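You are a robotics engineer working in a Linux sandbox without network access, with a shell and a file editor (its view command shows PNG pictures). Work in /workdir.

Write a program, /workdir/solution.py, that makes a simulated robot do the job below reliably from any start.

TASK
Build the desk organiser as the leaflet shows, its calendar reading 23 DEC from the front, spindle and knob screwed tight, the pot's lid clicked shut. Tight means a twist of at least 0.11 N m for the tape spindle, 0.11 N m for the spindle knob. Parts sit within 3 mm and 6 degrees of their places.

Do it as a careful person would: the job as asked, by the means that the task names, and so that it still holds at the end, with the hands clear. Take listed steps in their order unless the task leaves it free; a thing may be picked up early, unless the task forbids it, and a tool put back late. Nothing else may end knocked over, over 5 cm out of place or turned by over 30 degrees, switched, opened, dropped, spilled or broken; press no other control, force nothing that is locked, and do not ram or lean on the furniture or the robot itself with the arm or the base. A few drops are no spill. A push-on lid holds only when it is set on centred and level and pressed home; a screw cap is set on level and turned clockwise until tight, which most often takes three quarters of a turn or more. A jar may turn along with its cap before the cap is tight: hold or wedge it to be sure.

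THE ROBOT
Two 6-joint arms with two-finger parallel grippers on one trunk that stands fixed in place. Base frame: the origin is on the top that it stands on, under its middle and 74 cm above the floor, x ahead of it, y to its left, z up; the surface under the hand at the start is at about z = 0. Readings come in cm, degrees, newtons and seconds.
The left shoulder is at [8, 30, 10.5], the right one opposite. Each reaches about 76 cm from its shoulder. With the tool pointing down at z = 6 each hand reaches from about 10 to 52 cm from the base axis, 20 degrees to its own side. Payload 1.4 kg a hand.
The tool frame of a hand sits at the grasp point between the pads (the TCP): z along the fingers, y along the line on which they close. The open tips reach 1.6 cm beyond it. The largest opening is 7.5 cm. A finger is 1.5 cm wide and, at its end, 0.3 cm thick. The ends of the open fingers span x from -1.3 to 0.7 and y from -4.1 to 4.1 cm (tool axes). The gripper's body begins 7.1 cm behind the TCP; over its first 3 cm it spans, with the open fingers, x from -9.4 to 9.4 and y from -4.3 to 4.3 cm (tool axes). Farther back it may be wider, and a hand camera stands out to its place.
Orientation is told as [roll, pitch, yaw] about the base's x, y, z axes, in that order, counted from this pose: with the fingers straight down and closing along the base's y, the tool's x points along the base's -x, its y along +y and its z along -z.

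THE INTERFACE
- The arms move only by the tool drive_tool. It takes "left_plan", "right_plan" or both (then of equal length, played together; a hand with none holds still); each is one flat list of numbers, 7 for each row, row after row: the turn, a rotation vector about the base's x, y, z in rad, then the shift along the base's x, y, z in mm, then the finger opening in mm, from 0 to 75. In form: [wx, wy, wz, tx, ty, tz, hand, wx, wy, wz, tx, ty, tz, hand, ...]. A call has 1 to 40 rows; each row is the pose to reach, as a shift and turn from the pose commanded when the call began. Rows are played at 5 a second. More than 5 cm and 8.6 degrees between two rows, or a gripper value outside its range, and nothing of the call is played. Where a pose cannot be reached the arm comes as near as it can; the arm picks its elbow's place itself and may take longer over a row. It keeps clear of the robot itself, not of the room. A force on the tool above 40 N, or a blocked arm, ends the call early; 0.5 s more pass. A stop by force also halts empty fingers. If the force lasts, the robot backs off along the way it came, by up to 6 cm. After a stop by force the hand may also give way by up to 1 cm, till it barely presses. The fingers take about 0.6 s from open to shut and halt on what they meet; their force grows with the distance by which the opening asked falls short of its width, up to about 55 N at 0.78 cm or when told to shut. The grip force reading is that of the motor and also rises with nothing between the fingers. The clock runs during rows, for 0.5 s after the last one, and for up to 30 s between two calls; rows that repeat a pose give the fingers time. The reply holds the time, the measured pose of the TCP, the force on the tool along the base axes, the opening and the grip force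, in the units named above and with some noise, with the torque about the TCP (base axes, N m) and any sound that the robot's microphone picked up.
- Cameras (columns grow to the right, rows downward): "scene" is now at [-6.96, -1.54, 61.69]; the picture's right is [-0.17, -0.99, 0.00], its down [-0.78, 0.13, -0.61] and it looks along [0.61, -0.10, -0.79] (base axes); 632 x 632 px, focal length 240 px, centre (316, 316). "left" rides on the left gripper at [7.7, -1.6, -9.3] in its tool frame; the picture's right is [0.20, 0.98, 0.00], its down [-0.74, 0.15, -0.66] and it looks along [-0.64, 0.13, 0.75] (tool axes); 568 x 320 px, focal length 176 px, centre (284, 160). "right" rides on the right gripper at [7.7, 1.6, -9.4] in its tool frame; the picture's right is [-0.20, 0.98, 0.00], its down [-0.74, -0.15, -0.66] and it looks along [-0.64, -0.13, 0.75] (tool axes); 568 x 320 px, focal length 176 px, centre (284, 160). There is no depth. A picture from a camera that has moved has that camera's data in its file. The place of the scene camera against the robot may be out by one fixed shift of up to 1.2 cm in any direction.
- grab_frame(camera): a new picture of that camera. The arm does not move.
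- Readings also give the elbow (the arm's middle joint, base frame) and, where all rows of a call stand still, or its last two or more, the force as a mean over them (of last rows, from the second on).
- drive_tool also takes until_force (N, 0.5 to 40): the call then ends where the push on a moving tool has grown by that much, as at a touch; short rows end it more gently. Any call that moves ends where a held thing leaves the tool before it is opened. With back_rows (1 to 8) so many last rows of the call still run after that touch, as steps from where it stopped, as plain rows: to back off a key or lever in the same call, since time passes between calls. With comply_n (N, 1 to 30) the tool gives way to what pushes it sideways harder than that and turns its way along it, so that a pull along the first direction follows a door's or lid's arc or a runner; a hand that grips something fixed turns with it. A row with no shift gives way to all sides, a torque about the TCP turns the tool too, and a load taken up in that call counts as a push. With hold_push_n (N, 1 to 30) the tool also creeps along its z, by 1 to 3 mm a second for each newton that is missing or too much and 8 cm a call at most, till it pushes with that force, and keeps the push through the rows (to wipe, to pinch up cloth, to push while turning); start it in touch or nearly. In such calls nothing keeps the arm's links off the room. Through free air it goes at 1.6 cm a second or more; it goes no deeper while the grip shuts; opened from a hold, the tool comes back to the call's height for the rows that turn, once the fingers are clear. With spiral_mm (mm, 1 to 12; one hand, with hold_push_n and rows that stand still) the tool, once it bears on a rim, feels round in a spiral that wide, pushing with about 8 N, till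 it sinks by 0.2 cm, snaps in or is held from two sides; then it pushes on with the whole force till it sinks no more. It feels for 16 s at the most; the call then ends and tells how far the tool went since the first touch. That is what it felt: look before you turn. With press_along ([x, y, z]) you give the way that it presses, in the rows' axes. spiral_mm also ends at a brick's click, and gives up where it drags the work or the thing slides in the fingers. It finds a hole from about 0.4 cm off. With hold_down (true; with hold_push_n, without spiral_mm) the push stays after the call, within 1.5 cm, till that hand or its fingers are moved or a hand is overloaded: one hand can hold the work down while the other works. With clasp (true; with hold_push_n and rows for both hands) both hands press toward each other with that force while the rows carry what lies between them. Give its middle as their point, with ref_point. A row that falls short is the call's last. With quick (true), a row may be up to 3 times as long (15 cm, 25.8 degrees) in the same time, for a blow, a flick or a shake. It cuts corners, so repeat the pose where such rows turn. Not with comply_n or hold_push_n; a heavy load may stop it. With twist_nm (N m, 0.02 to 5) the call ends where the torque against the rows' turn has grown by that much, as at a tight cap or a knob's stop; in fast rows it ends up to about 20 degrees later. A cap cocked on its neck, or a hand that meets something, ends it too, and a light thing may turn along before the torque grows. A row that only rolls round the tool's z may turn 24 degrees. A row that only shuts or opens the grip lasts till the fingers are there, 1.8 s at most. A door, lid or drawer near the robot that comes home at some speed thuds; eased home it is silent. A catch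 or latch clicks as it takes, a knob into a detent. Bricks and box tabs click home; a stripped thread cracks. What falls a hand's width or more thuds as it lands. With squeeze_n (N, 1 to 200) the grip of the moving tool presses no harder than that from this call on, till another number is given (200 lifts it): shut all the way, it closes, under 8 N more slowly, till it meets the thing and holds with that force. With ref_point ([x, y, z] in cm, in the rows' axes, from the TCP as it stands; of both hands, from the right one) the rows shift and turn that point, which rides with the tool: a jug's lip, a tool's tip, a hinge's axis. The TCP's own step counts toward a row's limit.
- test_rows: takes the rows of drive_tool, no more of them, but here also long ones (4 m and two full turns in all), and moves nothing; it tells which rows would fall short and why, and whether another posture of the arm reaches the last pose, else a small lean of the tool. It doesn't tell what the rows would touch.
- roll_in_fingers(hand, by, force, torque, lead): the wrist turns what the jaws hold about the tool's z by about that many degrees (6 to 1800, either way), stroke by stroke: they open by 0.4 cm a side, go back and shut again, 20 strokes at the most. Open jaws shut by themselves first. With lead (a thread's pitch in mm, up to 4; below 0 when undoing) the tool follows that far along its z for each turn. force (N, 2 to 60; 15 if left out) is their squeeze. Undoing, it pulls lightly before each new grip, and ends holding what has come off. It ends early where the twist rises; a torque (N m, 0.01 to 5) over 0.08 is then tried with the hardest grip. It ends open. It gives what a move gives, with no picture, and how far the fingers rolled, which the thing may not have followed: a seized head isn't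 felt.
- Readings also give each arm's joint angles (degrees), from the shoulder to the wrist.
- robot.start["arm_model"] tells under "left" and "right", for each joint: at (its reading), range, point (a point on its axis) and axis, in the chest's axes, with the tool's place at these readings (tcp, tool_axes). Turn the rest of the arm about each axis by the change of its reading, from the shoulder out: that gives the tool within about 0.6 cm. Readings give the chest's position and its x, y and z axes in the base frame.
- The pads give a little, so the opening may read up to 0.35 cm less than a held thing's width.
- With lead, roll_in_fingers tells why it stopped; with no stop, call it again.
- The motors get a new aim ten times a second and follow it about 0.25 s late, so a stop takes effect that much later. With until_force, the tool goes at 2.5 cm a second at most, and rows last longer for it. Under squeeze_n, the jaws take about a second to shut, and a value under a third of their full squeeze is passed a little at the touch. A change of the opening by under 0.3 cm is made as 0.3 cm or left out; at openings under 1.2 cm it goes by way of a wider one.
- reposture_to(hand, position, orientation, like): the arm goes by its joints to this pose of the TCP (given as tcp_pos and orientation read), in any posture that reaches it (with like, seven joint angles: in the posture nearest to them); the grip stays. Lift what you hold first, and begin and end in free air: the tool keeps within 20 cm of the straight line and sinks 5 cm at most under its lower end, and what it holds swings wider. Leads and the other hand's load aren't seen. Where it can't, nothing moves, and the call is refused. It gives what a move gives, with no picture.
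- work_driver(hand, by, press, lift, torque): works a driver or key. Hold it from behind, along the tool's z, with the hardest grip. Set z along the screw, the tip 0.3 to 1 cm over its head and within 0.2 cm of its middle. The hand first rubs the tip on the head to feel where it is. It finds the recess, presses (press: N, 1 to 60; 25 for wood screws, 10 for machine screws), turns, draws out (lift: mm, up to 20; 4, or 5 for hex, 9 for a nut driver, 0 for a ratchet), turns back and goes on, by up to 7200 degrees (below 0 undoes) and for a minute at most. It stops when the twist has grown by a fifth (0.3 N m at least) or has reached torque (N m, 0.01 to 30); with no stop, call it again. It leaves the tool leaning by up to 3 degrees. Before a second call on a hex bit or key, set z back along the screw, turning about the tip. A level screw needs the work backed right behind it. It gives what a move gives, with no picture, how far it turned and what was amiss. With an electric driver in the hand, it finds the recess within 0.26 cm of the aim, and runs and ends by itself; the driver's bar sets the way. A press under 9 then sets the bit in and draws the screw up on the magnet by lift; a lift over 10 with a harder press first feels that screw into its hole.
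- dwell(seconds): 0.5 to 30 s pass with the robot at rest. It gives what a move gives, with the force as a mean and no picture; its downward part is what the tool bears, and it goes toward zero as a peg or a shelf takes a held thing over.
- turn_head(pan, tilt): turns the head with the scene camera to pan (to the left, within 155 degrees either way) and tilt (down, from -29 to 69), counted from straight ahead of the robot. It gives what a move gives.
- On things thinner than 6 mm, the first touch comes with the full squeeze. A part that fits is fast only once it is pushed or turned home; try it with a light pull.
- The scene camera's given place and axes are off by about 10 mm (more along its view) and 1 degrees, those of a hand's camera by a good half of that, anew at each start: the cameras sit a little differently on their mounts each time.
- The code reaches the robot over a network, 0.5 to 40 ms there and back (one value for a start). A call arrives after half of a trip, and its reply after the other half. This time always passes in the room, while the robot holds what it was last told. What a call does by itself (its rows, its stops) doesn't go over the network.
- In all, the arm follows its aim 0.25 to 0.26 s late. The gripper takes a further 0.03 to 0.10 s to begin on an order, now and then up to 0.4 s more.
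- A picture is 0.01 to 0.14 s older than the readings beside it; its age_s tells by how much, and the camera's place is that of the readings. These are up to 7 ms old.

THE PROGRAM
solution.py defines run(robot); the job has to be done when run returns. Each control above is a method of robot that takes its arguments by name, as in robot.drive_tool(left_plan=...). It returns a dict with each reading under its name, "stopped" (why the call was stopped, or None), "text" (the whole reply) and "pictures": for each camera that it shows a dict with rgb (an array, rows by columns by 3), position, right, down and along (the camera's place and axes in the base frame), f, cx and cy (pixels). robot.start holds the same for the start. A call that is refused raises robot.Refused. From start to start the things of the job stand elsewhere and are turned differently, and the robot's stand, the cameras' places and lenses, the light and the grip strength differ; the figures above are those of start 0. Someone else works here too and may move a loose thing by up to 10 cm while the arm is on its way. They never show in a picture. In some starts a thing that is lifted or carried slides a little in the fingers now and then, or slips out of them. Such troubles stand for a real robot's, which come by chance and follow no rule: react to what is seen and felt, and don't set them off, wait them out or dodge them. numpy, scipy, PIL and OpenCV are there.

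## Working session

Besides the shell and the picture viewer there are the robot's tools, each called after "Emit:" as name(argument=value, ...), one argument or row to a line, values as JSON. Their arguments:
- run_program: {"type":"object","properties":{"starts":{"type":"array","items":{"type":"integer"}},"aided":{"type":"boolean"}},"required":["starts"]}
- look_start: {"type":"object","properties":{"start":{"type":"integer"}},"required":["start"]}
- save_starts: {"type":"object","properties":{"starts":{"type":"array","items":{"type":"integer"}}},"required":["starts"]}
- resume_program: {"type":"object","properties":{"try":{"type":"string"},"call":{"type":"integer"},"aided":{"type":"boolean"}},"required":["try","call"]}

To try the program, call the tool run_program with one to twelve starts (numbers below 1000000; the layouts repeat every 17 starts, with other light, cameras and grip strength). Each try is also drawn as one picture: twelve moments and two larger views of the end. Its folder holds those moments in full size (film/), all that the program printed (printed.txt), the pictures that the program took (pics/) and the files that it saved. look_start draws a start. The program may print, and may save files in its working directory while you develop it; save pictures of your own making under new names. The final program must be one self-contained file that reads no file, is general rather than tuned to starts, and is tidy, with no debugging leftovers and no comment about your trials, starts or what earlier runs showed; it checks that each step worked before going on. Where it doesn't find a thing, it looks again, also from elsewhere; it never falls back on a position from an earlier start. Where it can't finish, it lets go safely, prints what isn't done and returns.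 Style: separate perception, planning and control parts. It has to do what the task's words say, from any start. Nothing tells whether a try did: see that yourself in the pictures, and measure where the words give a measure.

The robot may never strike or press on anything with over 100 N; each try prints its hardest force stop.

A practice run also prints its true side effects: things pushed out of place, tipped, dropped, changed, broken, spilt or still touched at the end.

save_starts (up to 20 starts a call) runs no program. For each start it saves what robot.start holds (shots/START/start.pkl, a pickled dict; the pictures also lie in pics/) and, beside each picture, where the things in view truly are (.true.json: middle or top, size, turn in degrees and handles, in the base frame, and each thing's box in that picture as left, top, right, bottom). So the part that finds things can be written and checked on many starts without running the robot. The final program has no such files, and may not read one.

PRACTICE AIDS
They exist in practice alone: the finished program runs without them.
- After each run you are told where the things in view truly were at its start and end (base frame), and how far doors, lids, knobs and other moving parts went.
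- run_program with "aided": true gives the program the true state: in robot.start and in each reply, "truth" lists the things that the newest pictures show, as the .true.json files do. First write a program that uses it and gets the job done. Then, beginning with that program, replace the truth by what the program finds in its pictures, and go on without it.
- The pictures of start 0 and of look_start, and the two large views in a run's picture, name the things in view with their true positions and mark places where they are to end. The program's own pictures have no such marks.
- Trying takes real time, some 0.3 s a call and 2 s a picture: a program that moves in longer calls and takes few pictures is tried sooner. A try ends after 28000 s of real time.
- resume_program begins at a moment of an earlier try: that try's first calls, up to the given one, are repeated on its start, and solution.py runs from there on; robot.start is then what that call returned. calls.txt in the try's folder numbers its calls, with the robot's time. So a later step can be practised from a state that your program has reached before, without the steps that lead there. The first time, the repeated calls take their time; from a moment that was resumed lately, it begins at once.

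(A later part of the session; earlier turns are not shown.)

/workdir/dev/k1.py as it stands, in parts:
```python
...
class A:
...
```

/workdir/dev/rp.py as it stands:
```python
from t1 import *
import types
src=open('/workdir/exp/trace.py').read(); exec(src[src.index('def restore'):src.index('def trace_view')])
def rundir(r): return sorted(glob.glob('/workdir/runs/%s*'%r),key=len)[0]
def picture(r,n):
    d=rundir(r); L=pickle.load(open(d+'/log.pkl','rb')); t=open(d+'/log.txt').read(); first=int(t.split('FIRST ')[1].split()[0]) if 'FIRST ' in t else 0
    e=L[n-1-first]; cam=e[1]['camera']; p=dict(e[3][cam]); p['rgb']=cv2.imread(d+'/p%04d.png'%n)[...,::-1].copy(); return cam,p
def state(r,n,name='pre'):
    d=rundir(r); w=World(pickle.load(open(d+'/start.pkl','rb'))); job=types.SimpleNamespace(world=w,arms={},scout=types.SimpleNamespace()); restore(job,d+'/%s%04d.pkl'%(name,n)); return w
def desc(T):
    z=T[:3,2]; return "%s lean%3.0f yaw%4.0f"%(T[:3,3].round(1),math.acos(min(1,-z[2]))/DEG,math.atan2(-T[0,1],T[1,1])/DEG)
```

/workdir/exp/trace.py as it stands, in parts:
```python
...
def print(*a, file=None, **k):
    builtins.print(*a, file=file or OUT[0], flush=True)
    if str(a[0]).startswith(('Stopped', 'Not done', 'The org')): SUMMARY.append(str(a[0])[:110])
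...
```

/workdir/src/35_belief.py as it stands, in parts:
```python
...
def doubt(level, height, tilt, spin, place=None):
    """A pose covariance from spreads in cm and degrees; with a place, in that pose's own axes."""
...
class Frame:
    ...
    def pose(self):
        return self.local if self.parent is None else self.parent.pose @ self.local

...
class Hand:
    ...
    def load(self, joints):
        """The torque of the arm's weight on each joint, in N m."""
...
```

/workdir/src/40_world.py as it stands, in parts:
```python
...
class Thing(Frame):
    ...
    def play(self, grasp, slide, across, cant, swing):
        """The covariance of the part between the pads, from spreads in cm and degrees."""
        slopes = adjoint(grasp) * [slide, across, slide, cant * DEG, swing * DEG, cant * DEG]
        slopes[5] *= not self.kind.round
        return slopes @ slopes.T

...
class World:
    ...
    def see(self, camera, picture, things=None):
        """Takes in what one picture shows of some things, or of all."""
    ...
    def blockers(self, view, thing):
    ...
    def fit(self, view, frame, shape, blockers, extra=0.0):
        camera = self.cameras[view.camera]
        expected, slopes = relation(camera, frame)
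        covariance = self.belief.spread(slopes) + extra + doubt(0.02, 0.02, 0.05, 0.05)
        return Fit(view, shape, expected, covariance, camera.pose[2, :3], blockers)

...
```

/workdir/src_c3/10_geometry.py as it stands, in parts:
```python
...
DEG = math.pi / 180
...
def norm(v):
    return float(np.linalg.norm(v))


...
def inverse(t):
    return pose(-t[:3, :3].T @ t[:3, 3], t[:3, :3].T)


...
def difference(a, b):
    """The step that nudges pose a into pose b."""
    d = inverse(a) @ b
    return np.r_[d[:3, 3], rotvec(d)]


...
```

View /workdir/v/a.png

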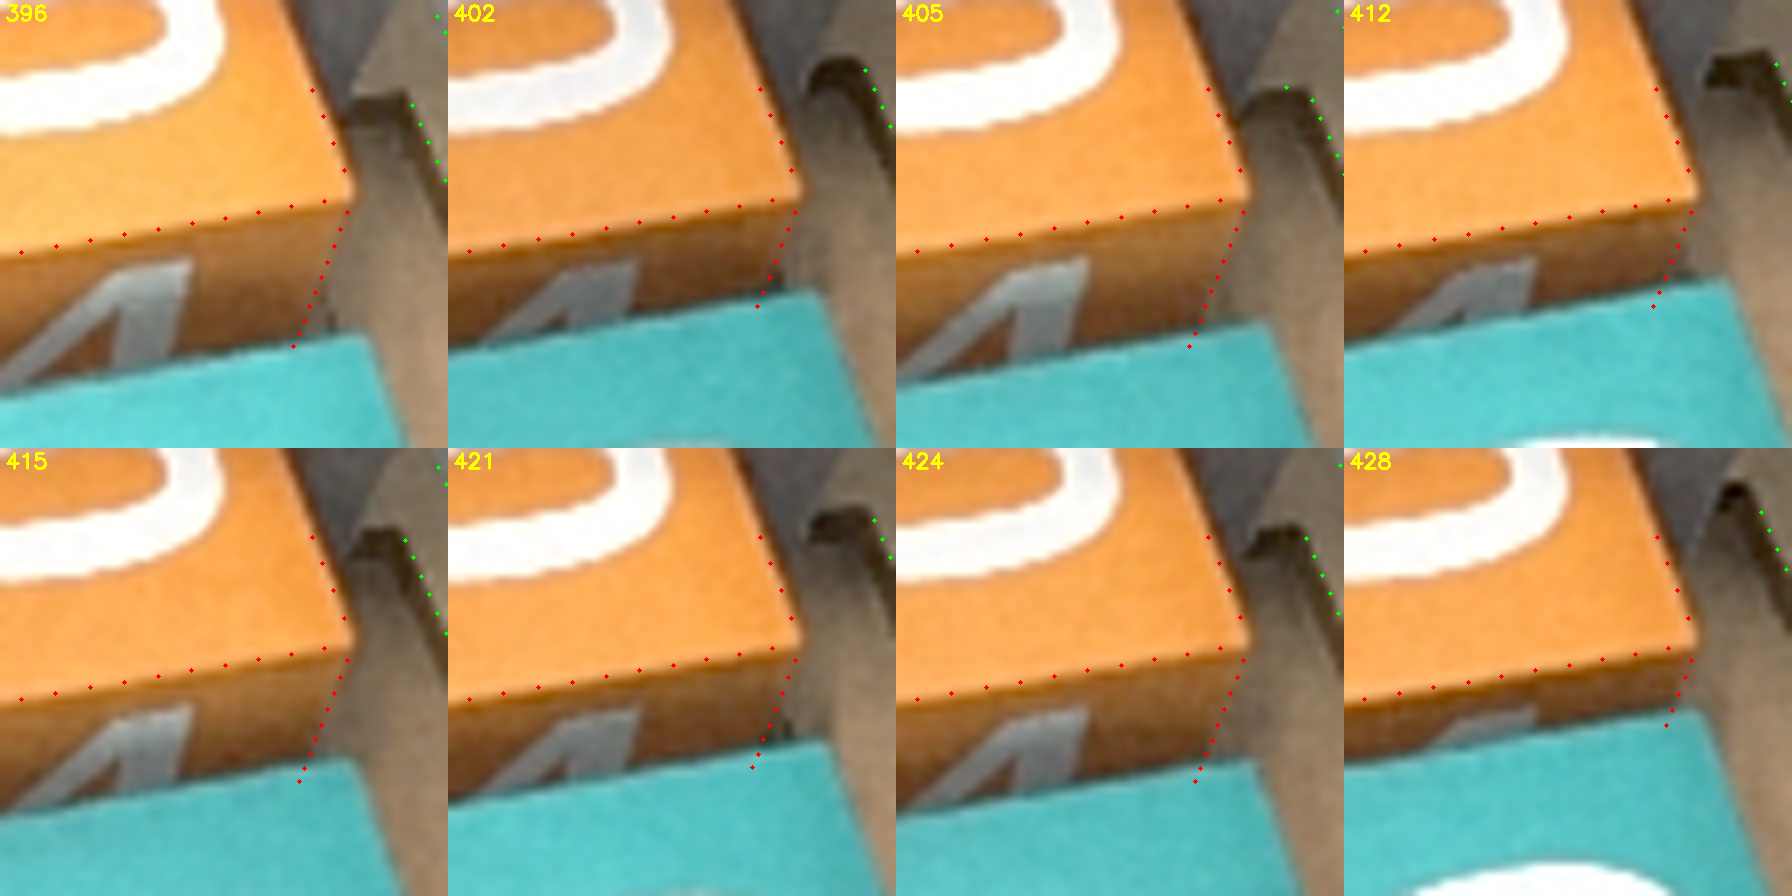

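```bash
cd /workdir/dev; cat > sl.py <<'P'
from rp import *
rows=[]
for run in sys.argv[1:]:
    last=None
    for f in sorted(glob.glob(rundir(run)+'/pre*.pkl')):
        n=int(f[-8:-4]); S=pickle.load(open(f,'rb'))
        if not any(d.get('parent') in (0,2) and 'placed' in d for d in S['members']): last=None; continue
        w=state(run,n); cam,p=picture(run,n); t=next(x for x in w.things.values() if x.holder)
        if cam=='scene': continue
        k=0 if last is None or last[0]!=t.name else last[1]+1; last=(t.name,k)
        if k>1: continue
        v=w.see(cam,p,[w.base]); B=w.blockers(v,t); A=w.fit(v,t,t.shape,B)
        cov=doubt(.15,.7,0,0,t.pose)+t.play(inverse(t.local),0,0,.5,4)
        F=w.fit(v,t,t.shape,B,cov); d=difference(A.place,F.place); dz=(t.pose[:3,:3]@d[:3])[2]
        rows.append((run[4:],n,t.name,k,A.quality,F.quality,dz,A.length,F.length,norm(d[:3]),norm(d[3:])/DEG))
pickle.dump(rows,open('/tmp/sl.pkl','wb'))
for r in rows:
    if abs(r[6])>.22 or r[5]-r[4]>.06: print('%s %d %s k%d q %.2f -> %.2f dz %.2f len %d %d move %.2f %.1f'%r)
R=np.array([r[4:] for r in rows]); print(len(R),'gain pct',np.percentile(R[:,1]-R[:,0],[10,50,90]).round(3))
P
OMP_NUM_THREADS=1 python3 sl.py 014_start17 014_start18 014_start20 014_start21 014_start22 014_start26 013_start0
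```

```text
start17 36 spindle k0 q 0.67 -> 0.85 dz -0.56 len 163 168 move 0.57 1.8
start17 38 spindle k1 q 0.71 -> 0.89 dz -0.55 len 162 168 move 0.58 2.3
start17 428 month bar k0 q 0.70 -> 0.82 dz 0.02 len 132 132 move 0.04 0.6
start17 430 month bar k1 q 0.75 -> 0.84 dz -0.00 len 132 131 move 0.02 0.2
start17 501 pot k0 q 0.76 -> 0.91 dz -0.18 len 337 335 move 0.23 1.1
start20 254 yellow divider k0 q 0.97 -> 0.99 dz -0.32 len 229 224 move 0.34 0.6
start20 257 yellow divider k1 q 0.84 -> 0.85 dz -0.23 len 229 226 move 0.25 0.5
start20 282 white divider k0 q 0.90 -> 0.97 dz -0.21 len 204 196 move 0.24 0.7
start21 265 yellow divider k0 q 0.88 -> 1.00 dz -0.40 len 229 228 move 0.43 0.4
start21 268 yellow divider k1 q 0.89 -> 1.00 dz -0.30 len 232 233 move 0.32 0.2
start21 288 white divider k0 q 0.81 -> 0.90 dz -0.34 len 187 191 move 0.36 0.5
start21 291 white divider k1 q 0.88 -> 0.92 dz -0.29 len 188 188 move 0.30 0.3
start21 325 teal cube k0 q 0.82 -> 0.95 dz -0.22 len 118 114 move 0.24 1.6
start21 340 teal cube k0 q 0.42 -> 0.97 dz -1.61 len 176 171 move 1.61 1.5
start26 541 teal cup k0 q 0.76 -> 0.85 dz -0.07 len 440 440 move 0.09 0.3
start0 112 yellow divider k0 q 0.66 -> 0.93 dz -0.47 len 233 231 move 0.49 1.1
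start0 115 yellow divider k1 q 0.86 -> 0.95 dz -0.20 len 229 221 move 0.23 0.4
start0 137 white divider k0 q 0.94 -> 0.99 dz -0.49 len 197 193 move 0.51 0.7
start0 140 white divider k1 q 0.94 -> 0.99 dz -0.37 len 198 150 move 0.40 1.2
169 gain pct [-0.02   0.     0.053]
```

```bash
cd /workdir && wc -l src/*.py && cat mk.sh b.sh && cat dev/ed.py && cat src/00_head.py src/10_geometry.py src/20_shapes.py
```

```text
    11 src/00_head.py
   159 src/10_geometry.py
   109 src/20_shapes.py
    42 src/24_gripper.py
   177 src/25_kit.py
   255 src/30_vision.py
   178 src/35_belief.py
   423 src/40_world.py
   173 src/50_routes.py
   180 src/55_moves.py
   139 src/60_arm.py
   396 src/70_job.py
  2242 total
#!/bin/bash
# usage: mk.sh ['python lines appended']  -> development build of solution.py
cd /workdir; ./b.sh src/*.py exp/trace.py; printf '%s\n' "$1" >> solution.py; python3 -m py_compile solution.py
#!/bin/bash
# usage: b.sh files... -> solution.py
cd /workdir; : > solution.py; first=1
for f in "$@"; do [ $first = 1 ] || printf '\n\n' >> solution.py; first=0; cat $f >> solution.py; done
python3 -m py_compile solution.py
import os
os.chdir('/workdir/src')
def sub(f,a,b):
    f=[x for x in os.listdir('.') if x.startswith(f)][0]; s=open(f).read(); assert s.count(a)==1,(f,s.count(a),a); open(f,'w').write(s.replace(a,b))
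def cut(f,a,b,new):
    f=[x for x in os.listdir('.') if x.startswith(f)][0]; s=open(f).read(); assert s.count(a)==1,(f,s.count(a),a); i=s.index(a); j=s.index(b,i+1) if b else len(s); open(f,'w').write(s[:i]+new+s[j:])
import collections
import functools
import itertools
import math

import cv2
import numpy as np
from scipy import ndimage
from scipy.sparse.csgraph import dijkstra
from scipy.spatial import ConvexHull
from scipy.spatial.transform import Rotation
# ---------------------------------------------------------------------------
# Geometry (cm and radians; poses are 4 x 4 matrices)
# ---------------------------------------------------------------------------

DEG = math.pi / 180
X, Y, Z = np.eye(3)
TOOL_DOWN = np.diag([-1.0, 1.0, -1.0])


def unit(v):
    v = np.asarray(v, float)
    return v / np.maximum(np.linalg.norm(v, axis=-1, keepdims=True), 1e-12)


def norm(v):
    return float(np.linalg.norm(v))


def rot(vector):
    return cv2.Rodrigues(np.asarray(vector, float))[0]


def rotvec(matrix):
    return Rotation.from_matrix(matrix[:3, :3]).as_rotvec()


def rot_about(axis, angle):
    i, j = (axis + 1) % 3, (axis + 2) % 3
    r = np.zeros(np.shape(angle) + (3, 3))
    r[..., axis, axis] = 1
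    r[..., i, i] = r[..., j, j] = np.cos(angle)
    r[..., j, i] = np.sin(angle)
    r[..., i, j] = -r[..., j, i]
    return r


rot_x, rot_y, rot_z = (functools.partial(rot_about, axis) for axis in range(3))


def rot_between(a, b):
    """The shortest turn that takes direction a to direction b."""
    axis = np.cross(unit(a), unit(b))
    return rot(unit(axis) * math.atan2(norm(axis), unit(a) @ unit(b)))


def pose(position=(0, 0, 0), rotation=np.eye(3)):
    t = np.zeros(np.broadcast_shapes(np.shape(position)[:-1], rotation.shape[:-2]) + (4, 4))
    t[..., :3, :3], t[..., :3, 3], t[..., 3, 3] = rotation, position, 1
    return t


def inverse(t):
    return pose(-t[:3, :3].T @ t[:3, 3], t[:3, :3].T)


def apply(t, points):
    return np.asarray(points, float) @ t[:3, :3].T + t[:3, 3]


def apply_each(poses, points):
    return points @ poses[:, :3, :3].swapaxes(1, 2) + poses[:, None, :3, 3]


def shifted(t, shift):
    return pose(t[..., :3, 3] + shift, t[..., :3, :3])


def turned(t, rotation, about):
    """Pose t turned about a point."""
    return pose(about + rotation @ (t[:3, 3] - about), rotation @ t[:3, :3])


def nudged(t, step):
    """Pose t moved by a shift and a turn, both in its own axes."""
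    return t @ pose(step[:3], rot(step[3:]))


def difference(a, b):
    """The step that nudges pose a into pose b."""
    d = inverse(a) @ b
    return np.r_[d[:3, 3], rotvec(d)]


def adjoint(t):
    """Carries a nudge of pose t over to the axes that t is given in."""
    r = t[:3, :3]
    return np.block([[r, np.cross(np.eye(3), t[:3, 3]) @ r], [0 * r, r]])


def between(a, b, share):
    return nudged(a, share * difference(a, b))


def yaw_of(t):
    return math.atan2(t[1, 0], t[0, 0])


def wrap(angle, period=2 * math.pi):
    return (angle + period / 2) % period - period / 2


def angle_between(a, b):
    return math.acos(float(np.clip(unit(a) @ unit(b), -1, 1)))


def hand_pose(position, yaw=0.0, lean=0.0):
    """A tool pose; lean swings the fingers from straight down toward the heading."""
    return pose(position, rot_z(yaw) @ rot_y(-lean) @ TOOL_DOWN)


class Chain:
    """Kinematics of one arm: turret, shoulder, elbow, wrist pitch, wrist yaw and roll."""

    SHOULDER = np.array([2.0, 0.0, 10.49])
    UPPER, FORE, WRIST = 26.4, 25.22, 7.4
    TOOL = np.array([4.4, 0.0, 16.634])
    BEND = 13.77 * DEG
    LOW = np.array([-120, -60, 32, -87, -70, -117]) * DEG
    HIGH = np.array([120, 100, 160, 87.5, 70, 117]) * DEG

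    def __init__(self, foot):
        self.foot = np.array([foot[0], foot[1], 0.0])

    def frames(self, joints):
        """Points on the six joint axes, the axes, and the tool pose."""
        q = np.moveaxis(joints, -1, 0)
        turret = rot_z(q[0])
        shoulder = self.foot + turret @ self.SHOULDER
        elbow = shoulder + turret @ rot_y(q[1]) @ Z * self.UPPER
        wrist = elbow + turret @ rot_y(q[1] + q[2] - self.BEND) @ Z * self.FORE
        pitched = turret @ rot_y(q[1] + q[2] + q[3])
        centre = wrist + pitched @ Z * self.WRIST
        rotation = pitched @ rot_x(q[4]) @ rot_z(q[5])
        side = turret @ Y
        points = np.stack([self.foot + 0 * side, shoulder, elbow, wrist, centre, centre], -2)
        axes = np.stack([turret @ Z, side, side, side, pitched @ X, rotation @ Z], -2)
        return points, axes, pose(centre + rotation @ self.TOOL, rotation)

    def forward(self, joints):
        return self.frames(joints)[2]

    def solve(self, tool):
        """Joint angles for a tool pose; beyond its length the arm is stretched."""
        x, y, z = np.moveaxis(tool[..., :3, 3] - tool[..., :3, :3] @ self.TOOL - self.foot, -1, 0)
        turret = np.arctan2(y, x)
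        r = rot_z(-turret) @ tool[..., :3, :3]
        pitch = np.arctan2(r[..., 0, 2], r[..., 2, 2]) % (2 * math.pi)
        out = np.hypot(x, y) - self.SHOULDER[0] - self.WRIST * np.sin(pitch)
        up = z - self.SHOULDER[2] - self.WRIST * np.cos(pitch)
        cosine = (out ** 2 + up ** 2 - self.UPPER ** 2 - self.FORE ** 2) / (2 * self.UPPER * self.FORE)
        bend = np.arccos(np.clip(cosine, -1, 1))
        shoulder = np.arctan2(out, up) - np.arctan2(self.FORE * np.sin(bend), self.UPPER + self.FORE * np.cos(bend))
        elbow = bend + self.BEND
        return np.stack([turret, shoulder, elbow, pitch - shoulder - elbow,
                         -np.arcsin(np.clip(r[..., 1, 2], -1, 1)), np.arctan2(r[..., 1, 0], r[..., 1, 1])], -1)

    def margin(self, joints):
        """How far the nearest joint is from its end; below zero when out of reach."""
        return np.minimum(joints - self.LOW, self.HIGH - joints).min(-1)
# ---------------------------------------------------------------------------
# Shapes: convex solids, and the edges by which a camera can locate them
# ---------------------------------------------------------------------------

UNSEEN, OUTLINE, SHADE = 0, 1, 2


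def edge_rows(start, end, face_a, face_b, alone, both, step=0.25, trim=0.1):
    """Samples along one edge: point, tangent, the normals of its two faces, and how
    it looks when one of the faces is in view (alone) or both are."""
    start, end = np.asarray(start, float), np.asarray(end, float)
    length = norm(end - start)
    trim = trim if length > 1 else 0
    count = max(1, round((length - 2 * trim) / step))
    along = trim + (length - 2 * trim) * (np.arange(count) + 0.5) / count
    tangent = (end - start) / length
    rest = np.r_[tangent, face_a, face_b, alone, both, (length - 2 * trim) / count]
    return np.c_[start + along[:, None] * tangent, np.tile(rest, (count, 1))]


def rim_edges(polygon, z, alone, both, up=1, step=0.25):
    """The rim of a hole in a level face; the polygon runs anticlockwise."""
    corners = np.c_[polygon, np.full(len(polygon), z)]
    return np.vstack([edge_rows(a, b, up * Z, unit(np.cross(Z, b - a)), alone, both, step)
                      for a, b in zip(corners, np.roll(corners, -1, axis=0))])


def circle(radius, centre=(0, 0), sides=32):
    angles = 2 * math.pi * np.arange(sides) / sides
    return np.c_[np.cos(angles), np.sin(angles)] * radius + centre


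def rectangle(length, width, centre=(0, 0)):
    return np.array([[-1, -1], [1, -1], [1, 1], [-1, 1]]) * [length / 2, width / 2] + centre


class Solid:
    """The convex hull of some corners."""

    def __init__(self, corners):
        self.hull = ConvexHull(np.asarray(corners, float))
        self.corners = self.hull.points[self.hull.vertices]
        _, first = np.unique(self.hull.equations.round(4) + 0.0, axis=0, return_index=True)
        self.planes = self.hull.equations[first]
        self.centre = (self.corners.min(0) + self.corners.max(0)) / 2
        self.radius = np.linalg.norm(self.corners - self.centre, axis=1).max()

    def edges(self, step=0.25):
        hull, rows = self.hull, []
        for face, neighbours in enumerate(hull.neighbors):
            for corner, other in enumerate(neighbours):
                a, b = hull.equations[face, :3], hull.equations[other, :3]
                if other > face and a @ b < 0.9999:
                    ends = hull.points[np.delete(hull.simplices[face], corner)]
                    rows.append(edge_rows(*ends, a, b, OUTLINE, SHADE if a @ b < 0.75 else UNSEEN, step))
        return np.vstack(rows)

    def surface(self, step):
        """Points spread over the faces."""
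        rows = [self.corners]
        for plane in self.planes:
            face = self.corners[abs(self.corners @ plane[:3] + plane[3]) < 1e-3]
            count = math.ceil(np.linalg.norm(face - face[0], axis=1).max() / step * 2)
            u, v = (np.array(np.triu_indices(count + 1)) / count)[..., None]
            points = np.vstack([face[0] + u * (a - face[0]) + (1 - v) * (b - face[0])
                                for a, b in itertools.combinations(face[1:], 2)])
            rows.append(points[np.unique((points / step).round(), axis=0, return_index=True)[1]])
        points = np.vstack(rows)
        return points[np.unique((points / min(step / 2.5, 0.25 + step / 8)).round(), axis=0, return_index=True)[1]]

    def distance(self, points):
        """Below zero inside; outside it is never more than the true distance."""
        return (points @ self.planes[:, :3].T + self.planes[:, 3]).max(-1)

    def hides(self, eye, points, margin):
        """Which sight lines from the eye to the points pass through the grown solid."""
        outside = self.planes[:, :3] @ eye + self.planes[:, 3] - margin
        rate = (points - eye) @ self.planes[:, :3].T
        crossing = -outside / np.where(abs(rate) < 1e-9, 1e-9, rate)
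        enter = np.where(rate < 0, crossing, 0).max(1)
        return enter < np.where(rate >= 0, crossing, 1).min(1)


def prism(polygon, low, high):
    return Solid([(x, y, z) for x, y in polygon for z in (low, high)])


def turned_solid(*profile):
    """A round solid from pairs of radius and height."""
    return Solid([(x, y, z) for radius, z in profile for x, y in circle(radius)])


def box(low, high):
    return Solid(list(itertools.product(*zip(low, high))))


class Shape:
    """A rigid thing of one colour: its solids and its edges."""

    def __init__(self, colour, solids, marks=(), plain=(), step=0.25, edges=None):
        self.colour = colour
        self.solids = list(solids) + list(plain)
        self.edges = np.vstack([s.edges(step) for s in solids] + list(marks)) if edges is None else edges
        self.corners = np.vstack([s.corners for s in self.solids] or [self.edges[:, :3]])
        self.size = np.ptp(self.corners, axis=0)
        self.radius = np.linalg.norm(self.corners, axis=1).max()

    def distance(self, points):
        return np.min([s.distance(points) for s in self.solids], axis=0)
```

```bash
cd /workdir && cat src/24_gripper.py src/25_kit.py
```

```text
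# ---------------------------------------------------------------------------
# The gripper, in the tool's axes
# ---------------------------------------------------------------------------

WIDEST = 7.5
# Sections of a finger: z, the x of its belly, and its thickness. Its back lies at x = 0.7.
FINGER = np.array([(1.6, -0.55, 0.28), (0.8, -1.24, 0.42), (-0.5, -2.22, 0.65), (-1.2, -2.7, 0.8),
                   (-2.0, -3.24, 1.13), (-3.4, -4.5, 1.71), (-4.8, -5.9, 2.29), (-5.8, -7.3, 2.45),
                   (-6.3, -9.2, 2.45), (-7.1, -9.2, 2.45)])


def finger_solid(first, last, side):
    return Solid([(x, side * y, z) for z, belly, thickness in FINGER[first:last + 1]
                  for x in (belly, 0.7) for y in (0, thickness)])


FINGER_SOLIDS = [(side, finger_solid(*span, side)) for side in (1, -1) for span in ((0, 3), (3, 7), (7, 9))]
RAIL = box((-9.4, -4.3, -9.3), (0.7, 4.3, -7.1))
MOTOR = prism(circle(3.0, (-4.4, 0), 12), -19.0, -9.3)
CAMERA_ARM = Solid([(x, side * y, z) for side in (1, -1) for x, y, z in
                    ((0.7, 2.5, -9.3), (0.7, 2.5, -13.5), (7.0, 3.2, -8.6), (9.6, 3.2, -8.2), (10.2, 3.2, -12.5))])


def finger_shape(opening):
    """The fingers' edges as the hand's own camera sees them."""
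    rows = []
    for side in (1, -1):
        def at(x, y, z):
            return x, side * (y + opening / 2), z
        for a, b in ((at(0.7, 0.3, 1.45), at(0.7, 0.74, -1.0)), (at(0.7, 0.88, -1.4), at(0.7, 2.29, -4.8))):
            rows.append(edge_rows(a, b, X, side * Y, OUTLINE, UNSEEN, trim=0))
        belly = [at(-0.64, 0, 1.45), at(-1.24, 0, 0.8), at(-2.22, 0, -0.5), at(-3.24, 0, -2.0)]
        for a, b in zip(belly, belly[1:]):
            rows.append(edge_rows(a, b, -side * Y, unit((-1, 0, 0.7)), OUTLINE, UNSEEN, trim=0))
        rows.append(edge_rows(at(0.7, 0, 1.6), at(0.7, 0.16, 1.6), X, Z, OUTLINE, UNSEEN))
    return Shape("black", [], edges=np.vstack(rows))


def gripper_solids(opening):
    """The gripper's solids, each with its pose in the tool's axes."""
    fingers = [(solid, pose(side * opening / 2 * Y)) for side, solid in FINGER_SOLIDS]
    return fingers + [(RAIL, np.eye(4)), (MOTOR, np.eye(4))]
# ---------------------------------------------------------------------------
# The kit. The base's x runs to the right and its y to the back; a part's origin is its middle.
# ---------------------------------------------------------------------------

BASE_BOTTOM, SLOT_FLOOR, WELL_FLOOR, BASE_TOP = 0.2, 0.75, 1.35, 2.0
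STUD, STUD_LENGTH, THREAD_LENGTH, PITCH, SPINDLE_LENGTH = (12.6, -3.6), 1.0, 0.6, 0.1, 5.0
SLOTS = [(-10.5, y) for y in (4.8, 1.6, -1.6, -4.8)]
CUP_WELLS = [(x, 3.8) for x in (-1.5, 4.7, 10.9)]
CUBE_WELLS = [(-2.8, -1.8), (1.2, -1.8)]
BAR_WELL, POT_WELL, POT_HEIGHT = (-0.8, -5.4), (6.6, -3.6), 3.2
RACK_SLOTS = [(x, 6.5) for x in (-8.4, -2.8, 2.8, 8.4)]
RACK_SLOT_FLOOR = 0.4

UPRIGHT, LYING, OVERTURNED = np.eye(3), rot_x(90 * DEG), rot_x(180 * DEG)
QUARTER_TURNS = sorted(Rotation.create_group("O").as_matrix().round(), key=lambda turn: -np.trace(turn))
# The outward, rightward and upward directions of a block's faces.
FACES = {"front": (-Y, X, Z), "right": (X, Y, Z), "back": (Y, -X, Z), "left": (-X, -Y, Z),
         "top": (Z, X, Y), "bottom": (-Z, X, -Y)}
PRINT_GRAIN = 0.1
ROUND = 36


def lettering(text, width, height, ink=1):
    """A print, as brightness over a square of 8 cm."""
    sheet = np.zeros((200, 500), np.uint8)
    cv2.putText(sheet, text, (30, 150), cv2.FONT_HERSHEY_SIMPLEX, 5, 255, 22)
    x, y, columns, rows = cv2.boundingRect(sheet)
    if text == "1":
        columns = 2 * columns - 20
        sheet[y + rows - 18:y + rows, x:x + columns] = 255
    half = round(width / PRINT_GRAIN / 2), round(height / PRINT_GRAIN / 2)
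    letters = cv2.resize(sheet[y:y + rows, x:x + columns], (2 * half[0], 2 * half[1]), interpolation=cv2.INTER_AREA)
    return ink * ndimage.gaussian_filter(np.pad(letters / 255, [(40 - half[1],), (40 - half[0],)]), 1.0)


def mouth(radius):
    """How a vessel's open end looks: a bright rim round a shaded inside."""
    return ndimage.gaussian_filter(1.0 * (np.hypot(*(np.mgrid[:80, :80] - 39.5)) * PRINT_GRAIN > radius), 1.0)


# The pads close along an axis, round one of some points, which lies one of some depths beyond the TCP.
# lean limits the angle between the fingers and the part's own downward direction.
Grip = collections.namedtuple("Grip", "closing width points depths lean")
GENTLE, FIRM = 25, 45


class Kind:
    """One piece of the kit: its shape, how it can lie and be held, and where it belongs on the base.

    rests are the attitudes in which it is put down, falls those in which it may also end up, turns
    those that leave its outline as it is, and prints what tells the turns apart. spins is the
    number of equal ways round its own z. It goes into its seat on the carrier by the length entry,
    and is fastened by "screw", by "click" or not at all; until then it stands higher by the length
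    proud. key is the solid and colour to seek, period the turn after which it looks the same, and
    squeeze the force with which it is held. slots are its possible poses in the rack."""

    def __init__(self, name, shape, seat=None, grips=(), rests=(UPRIGHT,), falls=(), turns=(UPRIGHT,), prints=None,
                 spins=1, carrier="base", entry=None, fastening=None, key=None, period=180, squeeze=GENTLE, slots=()):
        self.name, self.shape, self.grips, self.carrier, self.fastening = name, shape, grips, carrier, fastening
        self.rests, self.falls, self.turns, self.prints, self.period = rests, falls, turns, prints or {}, period
        self.round, self.squeeze, self.slots = spins == ROUND, squeeze, slots
        self.proud = THREAD_LENGTH if fastening == "screw" else 0.0
        self.board = "tray" if self.round else "rack"
        self.spins = pose(rotation=rot_z(np.arange(spins) * 2 * math.pi / spins))
        self.key_corners, self.key_colour = key or (shape.corners, shape.colour)
        self.seat = None if seat is None else pose((*seat[0], seat[1] - shape.corners[:, 2].min()))
        self.entry = entry or (seat and BASE_TOP - seat[1])


def base_kind():
    marks = [rim_edges(rectangle(9.12, 0.72, at), BASE_TOP, SHADE, SHADE) for at in SLOTS]
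    wells = [circle(2.46, at, 48) for at in CUP_WELLS] + [rectangle(3.72, 3.72, at) for at in CUBE_WELLS]
    wells += [rectangle(7.72, 1.72, BAR_WELL), circle(2.26, POT_WELL, 48)]
    marks += [rim_edges(well, BASE_TOP, UNSEEN, SHADE) for well in wells]
    stud = prism(circle(0.3, STUD, 8), BASE_TOP, BASE_TOP + STUD_LENGTH)
    return Kind("base", Shape("wood", [prism(rectangle(32, 14), BASE_BOTTOM, BASE_TOP)], marks, [stud]), period=360)


def board_kind(name, height, slots=(), extras=()):
    marks = [rim_edges(rectangle(0.72, 9.12, at), height, SHADE, SHADE) for at in slots]
    return Kind(name, Shape("wood", [prism(rectangle(23, 25), 0, height)], marks, extras, step=0.4))


def leaflet_kind():
    def card(low, high, margin):
        return [(s * math.sin(30 * DEG) + back, side * (21 - margin), s * math.cos(30 * DEG))
                for s in (low, high) for side in (1, -1) for back in (0, 0.1)]
    strut = Solid(card(0.2, 20, 1) + [(19, 20, 0), (19, -20, 0)])
    return Kind("leaflet", Shape("white", [Solid(card(0, 30, 0))], plain=[strut], step=0.5),
                key=(np.array(card(0.8, 29, 1.2)), "print"))


def vessel_kind(name, colour, radius, height, at):
    shape = Shape(colour, [prism(circle(radius), -height / 2, height / 2)],
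                  [rim_edges(circle(radius - 0.25), height / 2, SHADE, SHADE)])
    heights = (height / 2 - 2.2, height / 2 - 1.0, 1.5 - height / 2) if height > 4 else (0.2,)
    grip = Grip(Y, 2 * radius, [z * Z for z in heights], (0.6, 1.0), 180)
    return Kind(name, shape, (at, WELL_FLOOR), [grip], (UPRIGHT, LYING), turns=(UPRIGHT, OVERTURNED),
                prints={"top": mouth(radius - 0.25)}, spins=ROUND)


def roll_kind(colour, level):
    cores = [rim_edges(circle(1.5), up * 0.75, OUTLINE, OUTLINE, up) for up in (1, -1)]
    shape = Shape(colour, [prism(circle(2.3), -0.75, 0.75)], cores)
    grip = Grip(Y, 4.6, [0 * Z], (1.1, 1.35), 180)
    return Kind(f"{colour} roll", shape, (STUD, BASE_TOP + 1.5 * level), [grip], falls=(LYING,),
                spins=ROUND, entry=SPINDLE_LENGTH - 1.5 * level)


def divider_kind(colour, height, at):
    arc = np.linspace(0, math.pi / 2, 7)
    half = [(4.5, -height / 2)] + [(2.5 + 2 * math.cos(a), height / 2 - 2 + 2 * math.sin(a)) for a in arc]
    shape = Shape(colour, [Solid([(side * x, y, z) for x, z in half for side in (1, -1) for y in (0.3, -0.3)])])
    grip = Grip(Y, 0.6, [(height / 2 - 1.2) * Z], (0.2, 0.7), 40)
    slots = [pose((*slot, RACK_SLOT_FLOOR + height / 2), rot_z(-90 * DEG)) for slot in RACK_SLOTS]
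    return Kind(f"{colour} divider", shape, (at, SLOT_FLOOR), [grip], (), (LYING,), spins=2, period=360,
                squeeze=FIRM, slots=slots)


def block_kind(name, colour, size, seat, prints, depths, period):
    half = np.array(size) / 2
    turns = [turn for turn in QUARTER_TURNS if np.allclose(abs(turn @ half), half)]
    grips = [Grip(side * axis, width, [0 * Z], depths, 180)
             for axis, width in zip((X, Y, Z), size) for side in (1, -1) if width < WIDEST - 1]
    return Kind(name, Shape(colour, [box(-half, half)]), seat, grips, turns=turns, prints=prints, period=period, squeeze=FIRM)


def cube_kind(colour, digits, at):
    prints = {face: lettering(digit, 1.75, 2.55) for face, digit in zip(FACES, digits)}
    return block_kind(f"{colour} cube", colour, (3.6, 3.6, 3.6), (at, WELL_FLOOR + 0.1), prints, (0.8, 1.5), 90)


def bar_kind():
    months = {"front": "DEC", "top": "NOV", "back": "OCT"}
    prints = {face: lettering(month, 3.3, 1.15, -1) for face, month in months.items()}
    return block_kind("month bar", "white", (7.6, 1.6, 1.6), (BAR_WELL, WELL_FLOOR), prints, (1.2, 1.65), 180)


def spindle_kind():
    top = SPINDLE_LENGTH / 2
    stud = prism(circle(0.3, sides=8), top, top + STUD_LENGTH)
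    shape = Shape("wood", [turned_solid((1.3, -top), (1.3, top - 0.2), (1.1, top))], plain=[stud])
    return Kind("spindle", shape, (STUD, BASE_TOP), [Grip(Y, 2.6, [1.0 * Z], (0.3, 1.0), 180)], falls=(LYING,),
                spins=ROUND, entry=STUD_LENGTH, fastening="screw", key=(stud.corners, "metal"), period=360)


def knob_kind():
    shape = Shape("brown", [turned_solid((1.68, -0.75), (1.68, 0.55), (1.4, 0.75))])
    return Kind("knob", shape, (STUD, BASE_TOP + SPINDLE_LENGTH), [Grip(Y, 3.3, [0 * Z], (1.1, 1.35), 30)],
                spins=ROUND, entry=STUD_LENGTH, fastening="screw")


def lid_kind():
    disc = turned_solid((2.2, -0.75), (2.2, -0.33), (2.0, -0.25))
    handle = turned_solid((0.62, -0.25), (0.8, 1.05), (0.55, 1.25))
    shape = Shape("brown", [disc, handle], plain=[prism(circle(1.9, sides=16), -1.25, -0.75)])
    return Kind("lid", shape, (POT_WELL, WELL_FLOOR + POT_HEIGHT - 0.5), [Grip(Y, 1.6, [0.5 * Z], (1.1, 1.35), 30)],
                spins=ROUND, carrier="pot", entry=0.5, fastening="click")


FIXTURES = [base_kind(), board_kind("tray", 0.8),
            board_kind("rack", 1.6, RACK_SLOTS, [box((-9.8, -9.2, 1.6), (-6.2, -3.8, 2.3))]), leaflet_kind()]
# The parts, in the order of the leaflet's steps.
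PARTS = [
    spindle_kind(),
    roll_kind("pink", 0), roll_kind("green", 1), roll_kind("blue", 2),
    knob_kind(),
    divider_kind("teal", 9.5, SLOTS[0]), divider_kind("orange", 8.0, SLOTS[1]),
    divider_kind("yellow", 6.5, SLOTS[2]), divider_kind("white", 5.0, SLOTS[3]),
    cube_kind("teal", "286701", CUBE_WELLS[0]), cube_kind("orange", "352401", CUBE_WELLS[1]),
    bar_kind(),
    vessel_kind("pot", "white", 2.2, POT_HEIGHT, POT_WELL),
    lid_kind(),
    vessel_kind("teal cup", "teal", 2.4, 9.0, CUP_WELLS[0]),
    vessel_kind("orange cup", "orange", 2.4, 7.5, CUP_WELLS[1]),
    vessel_kind("yellow cup", "yellow", 2.4, 6.0, CUP_WELLS[2]),
]
```

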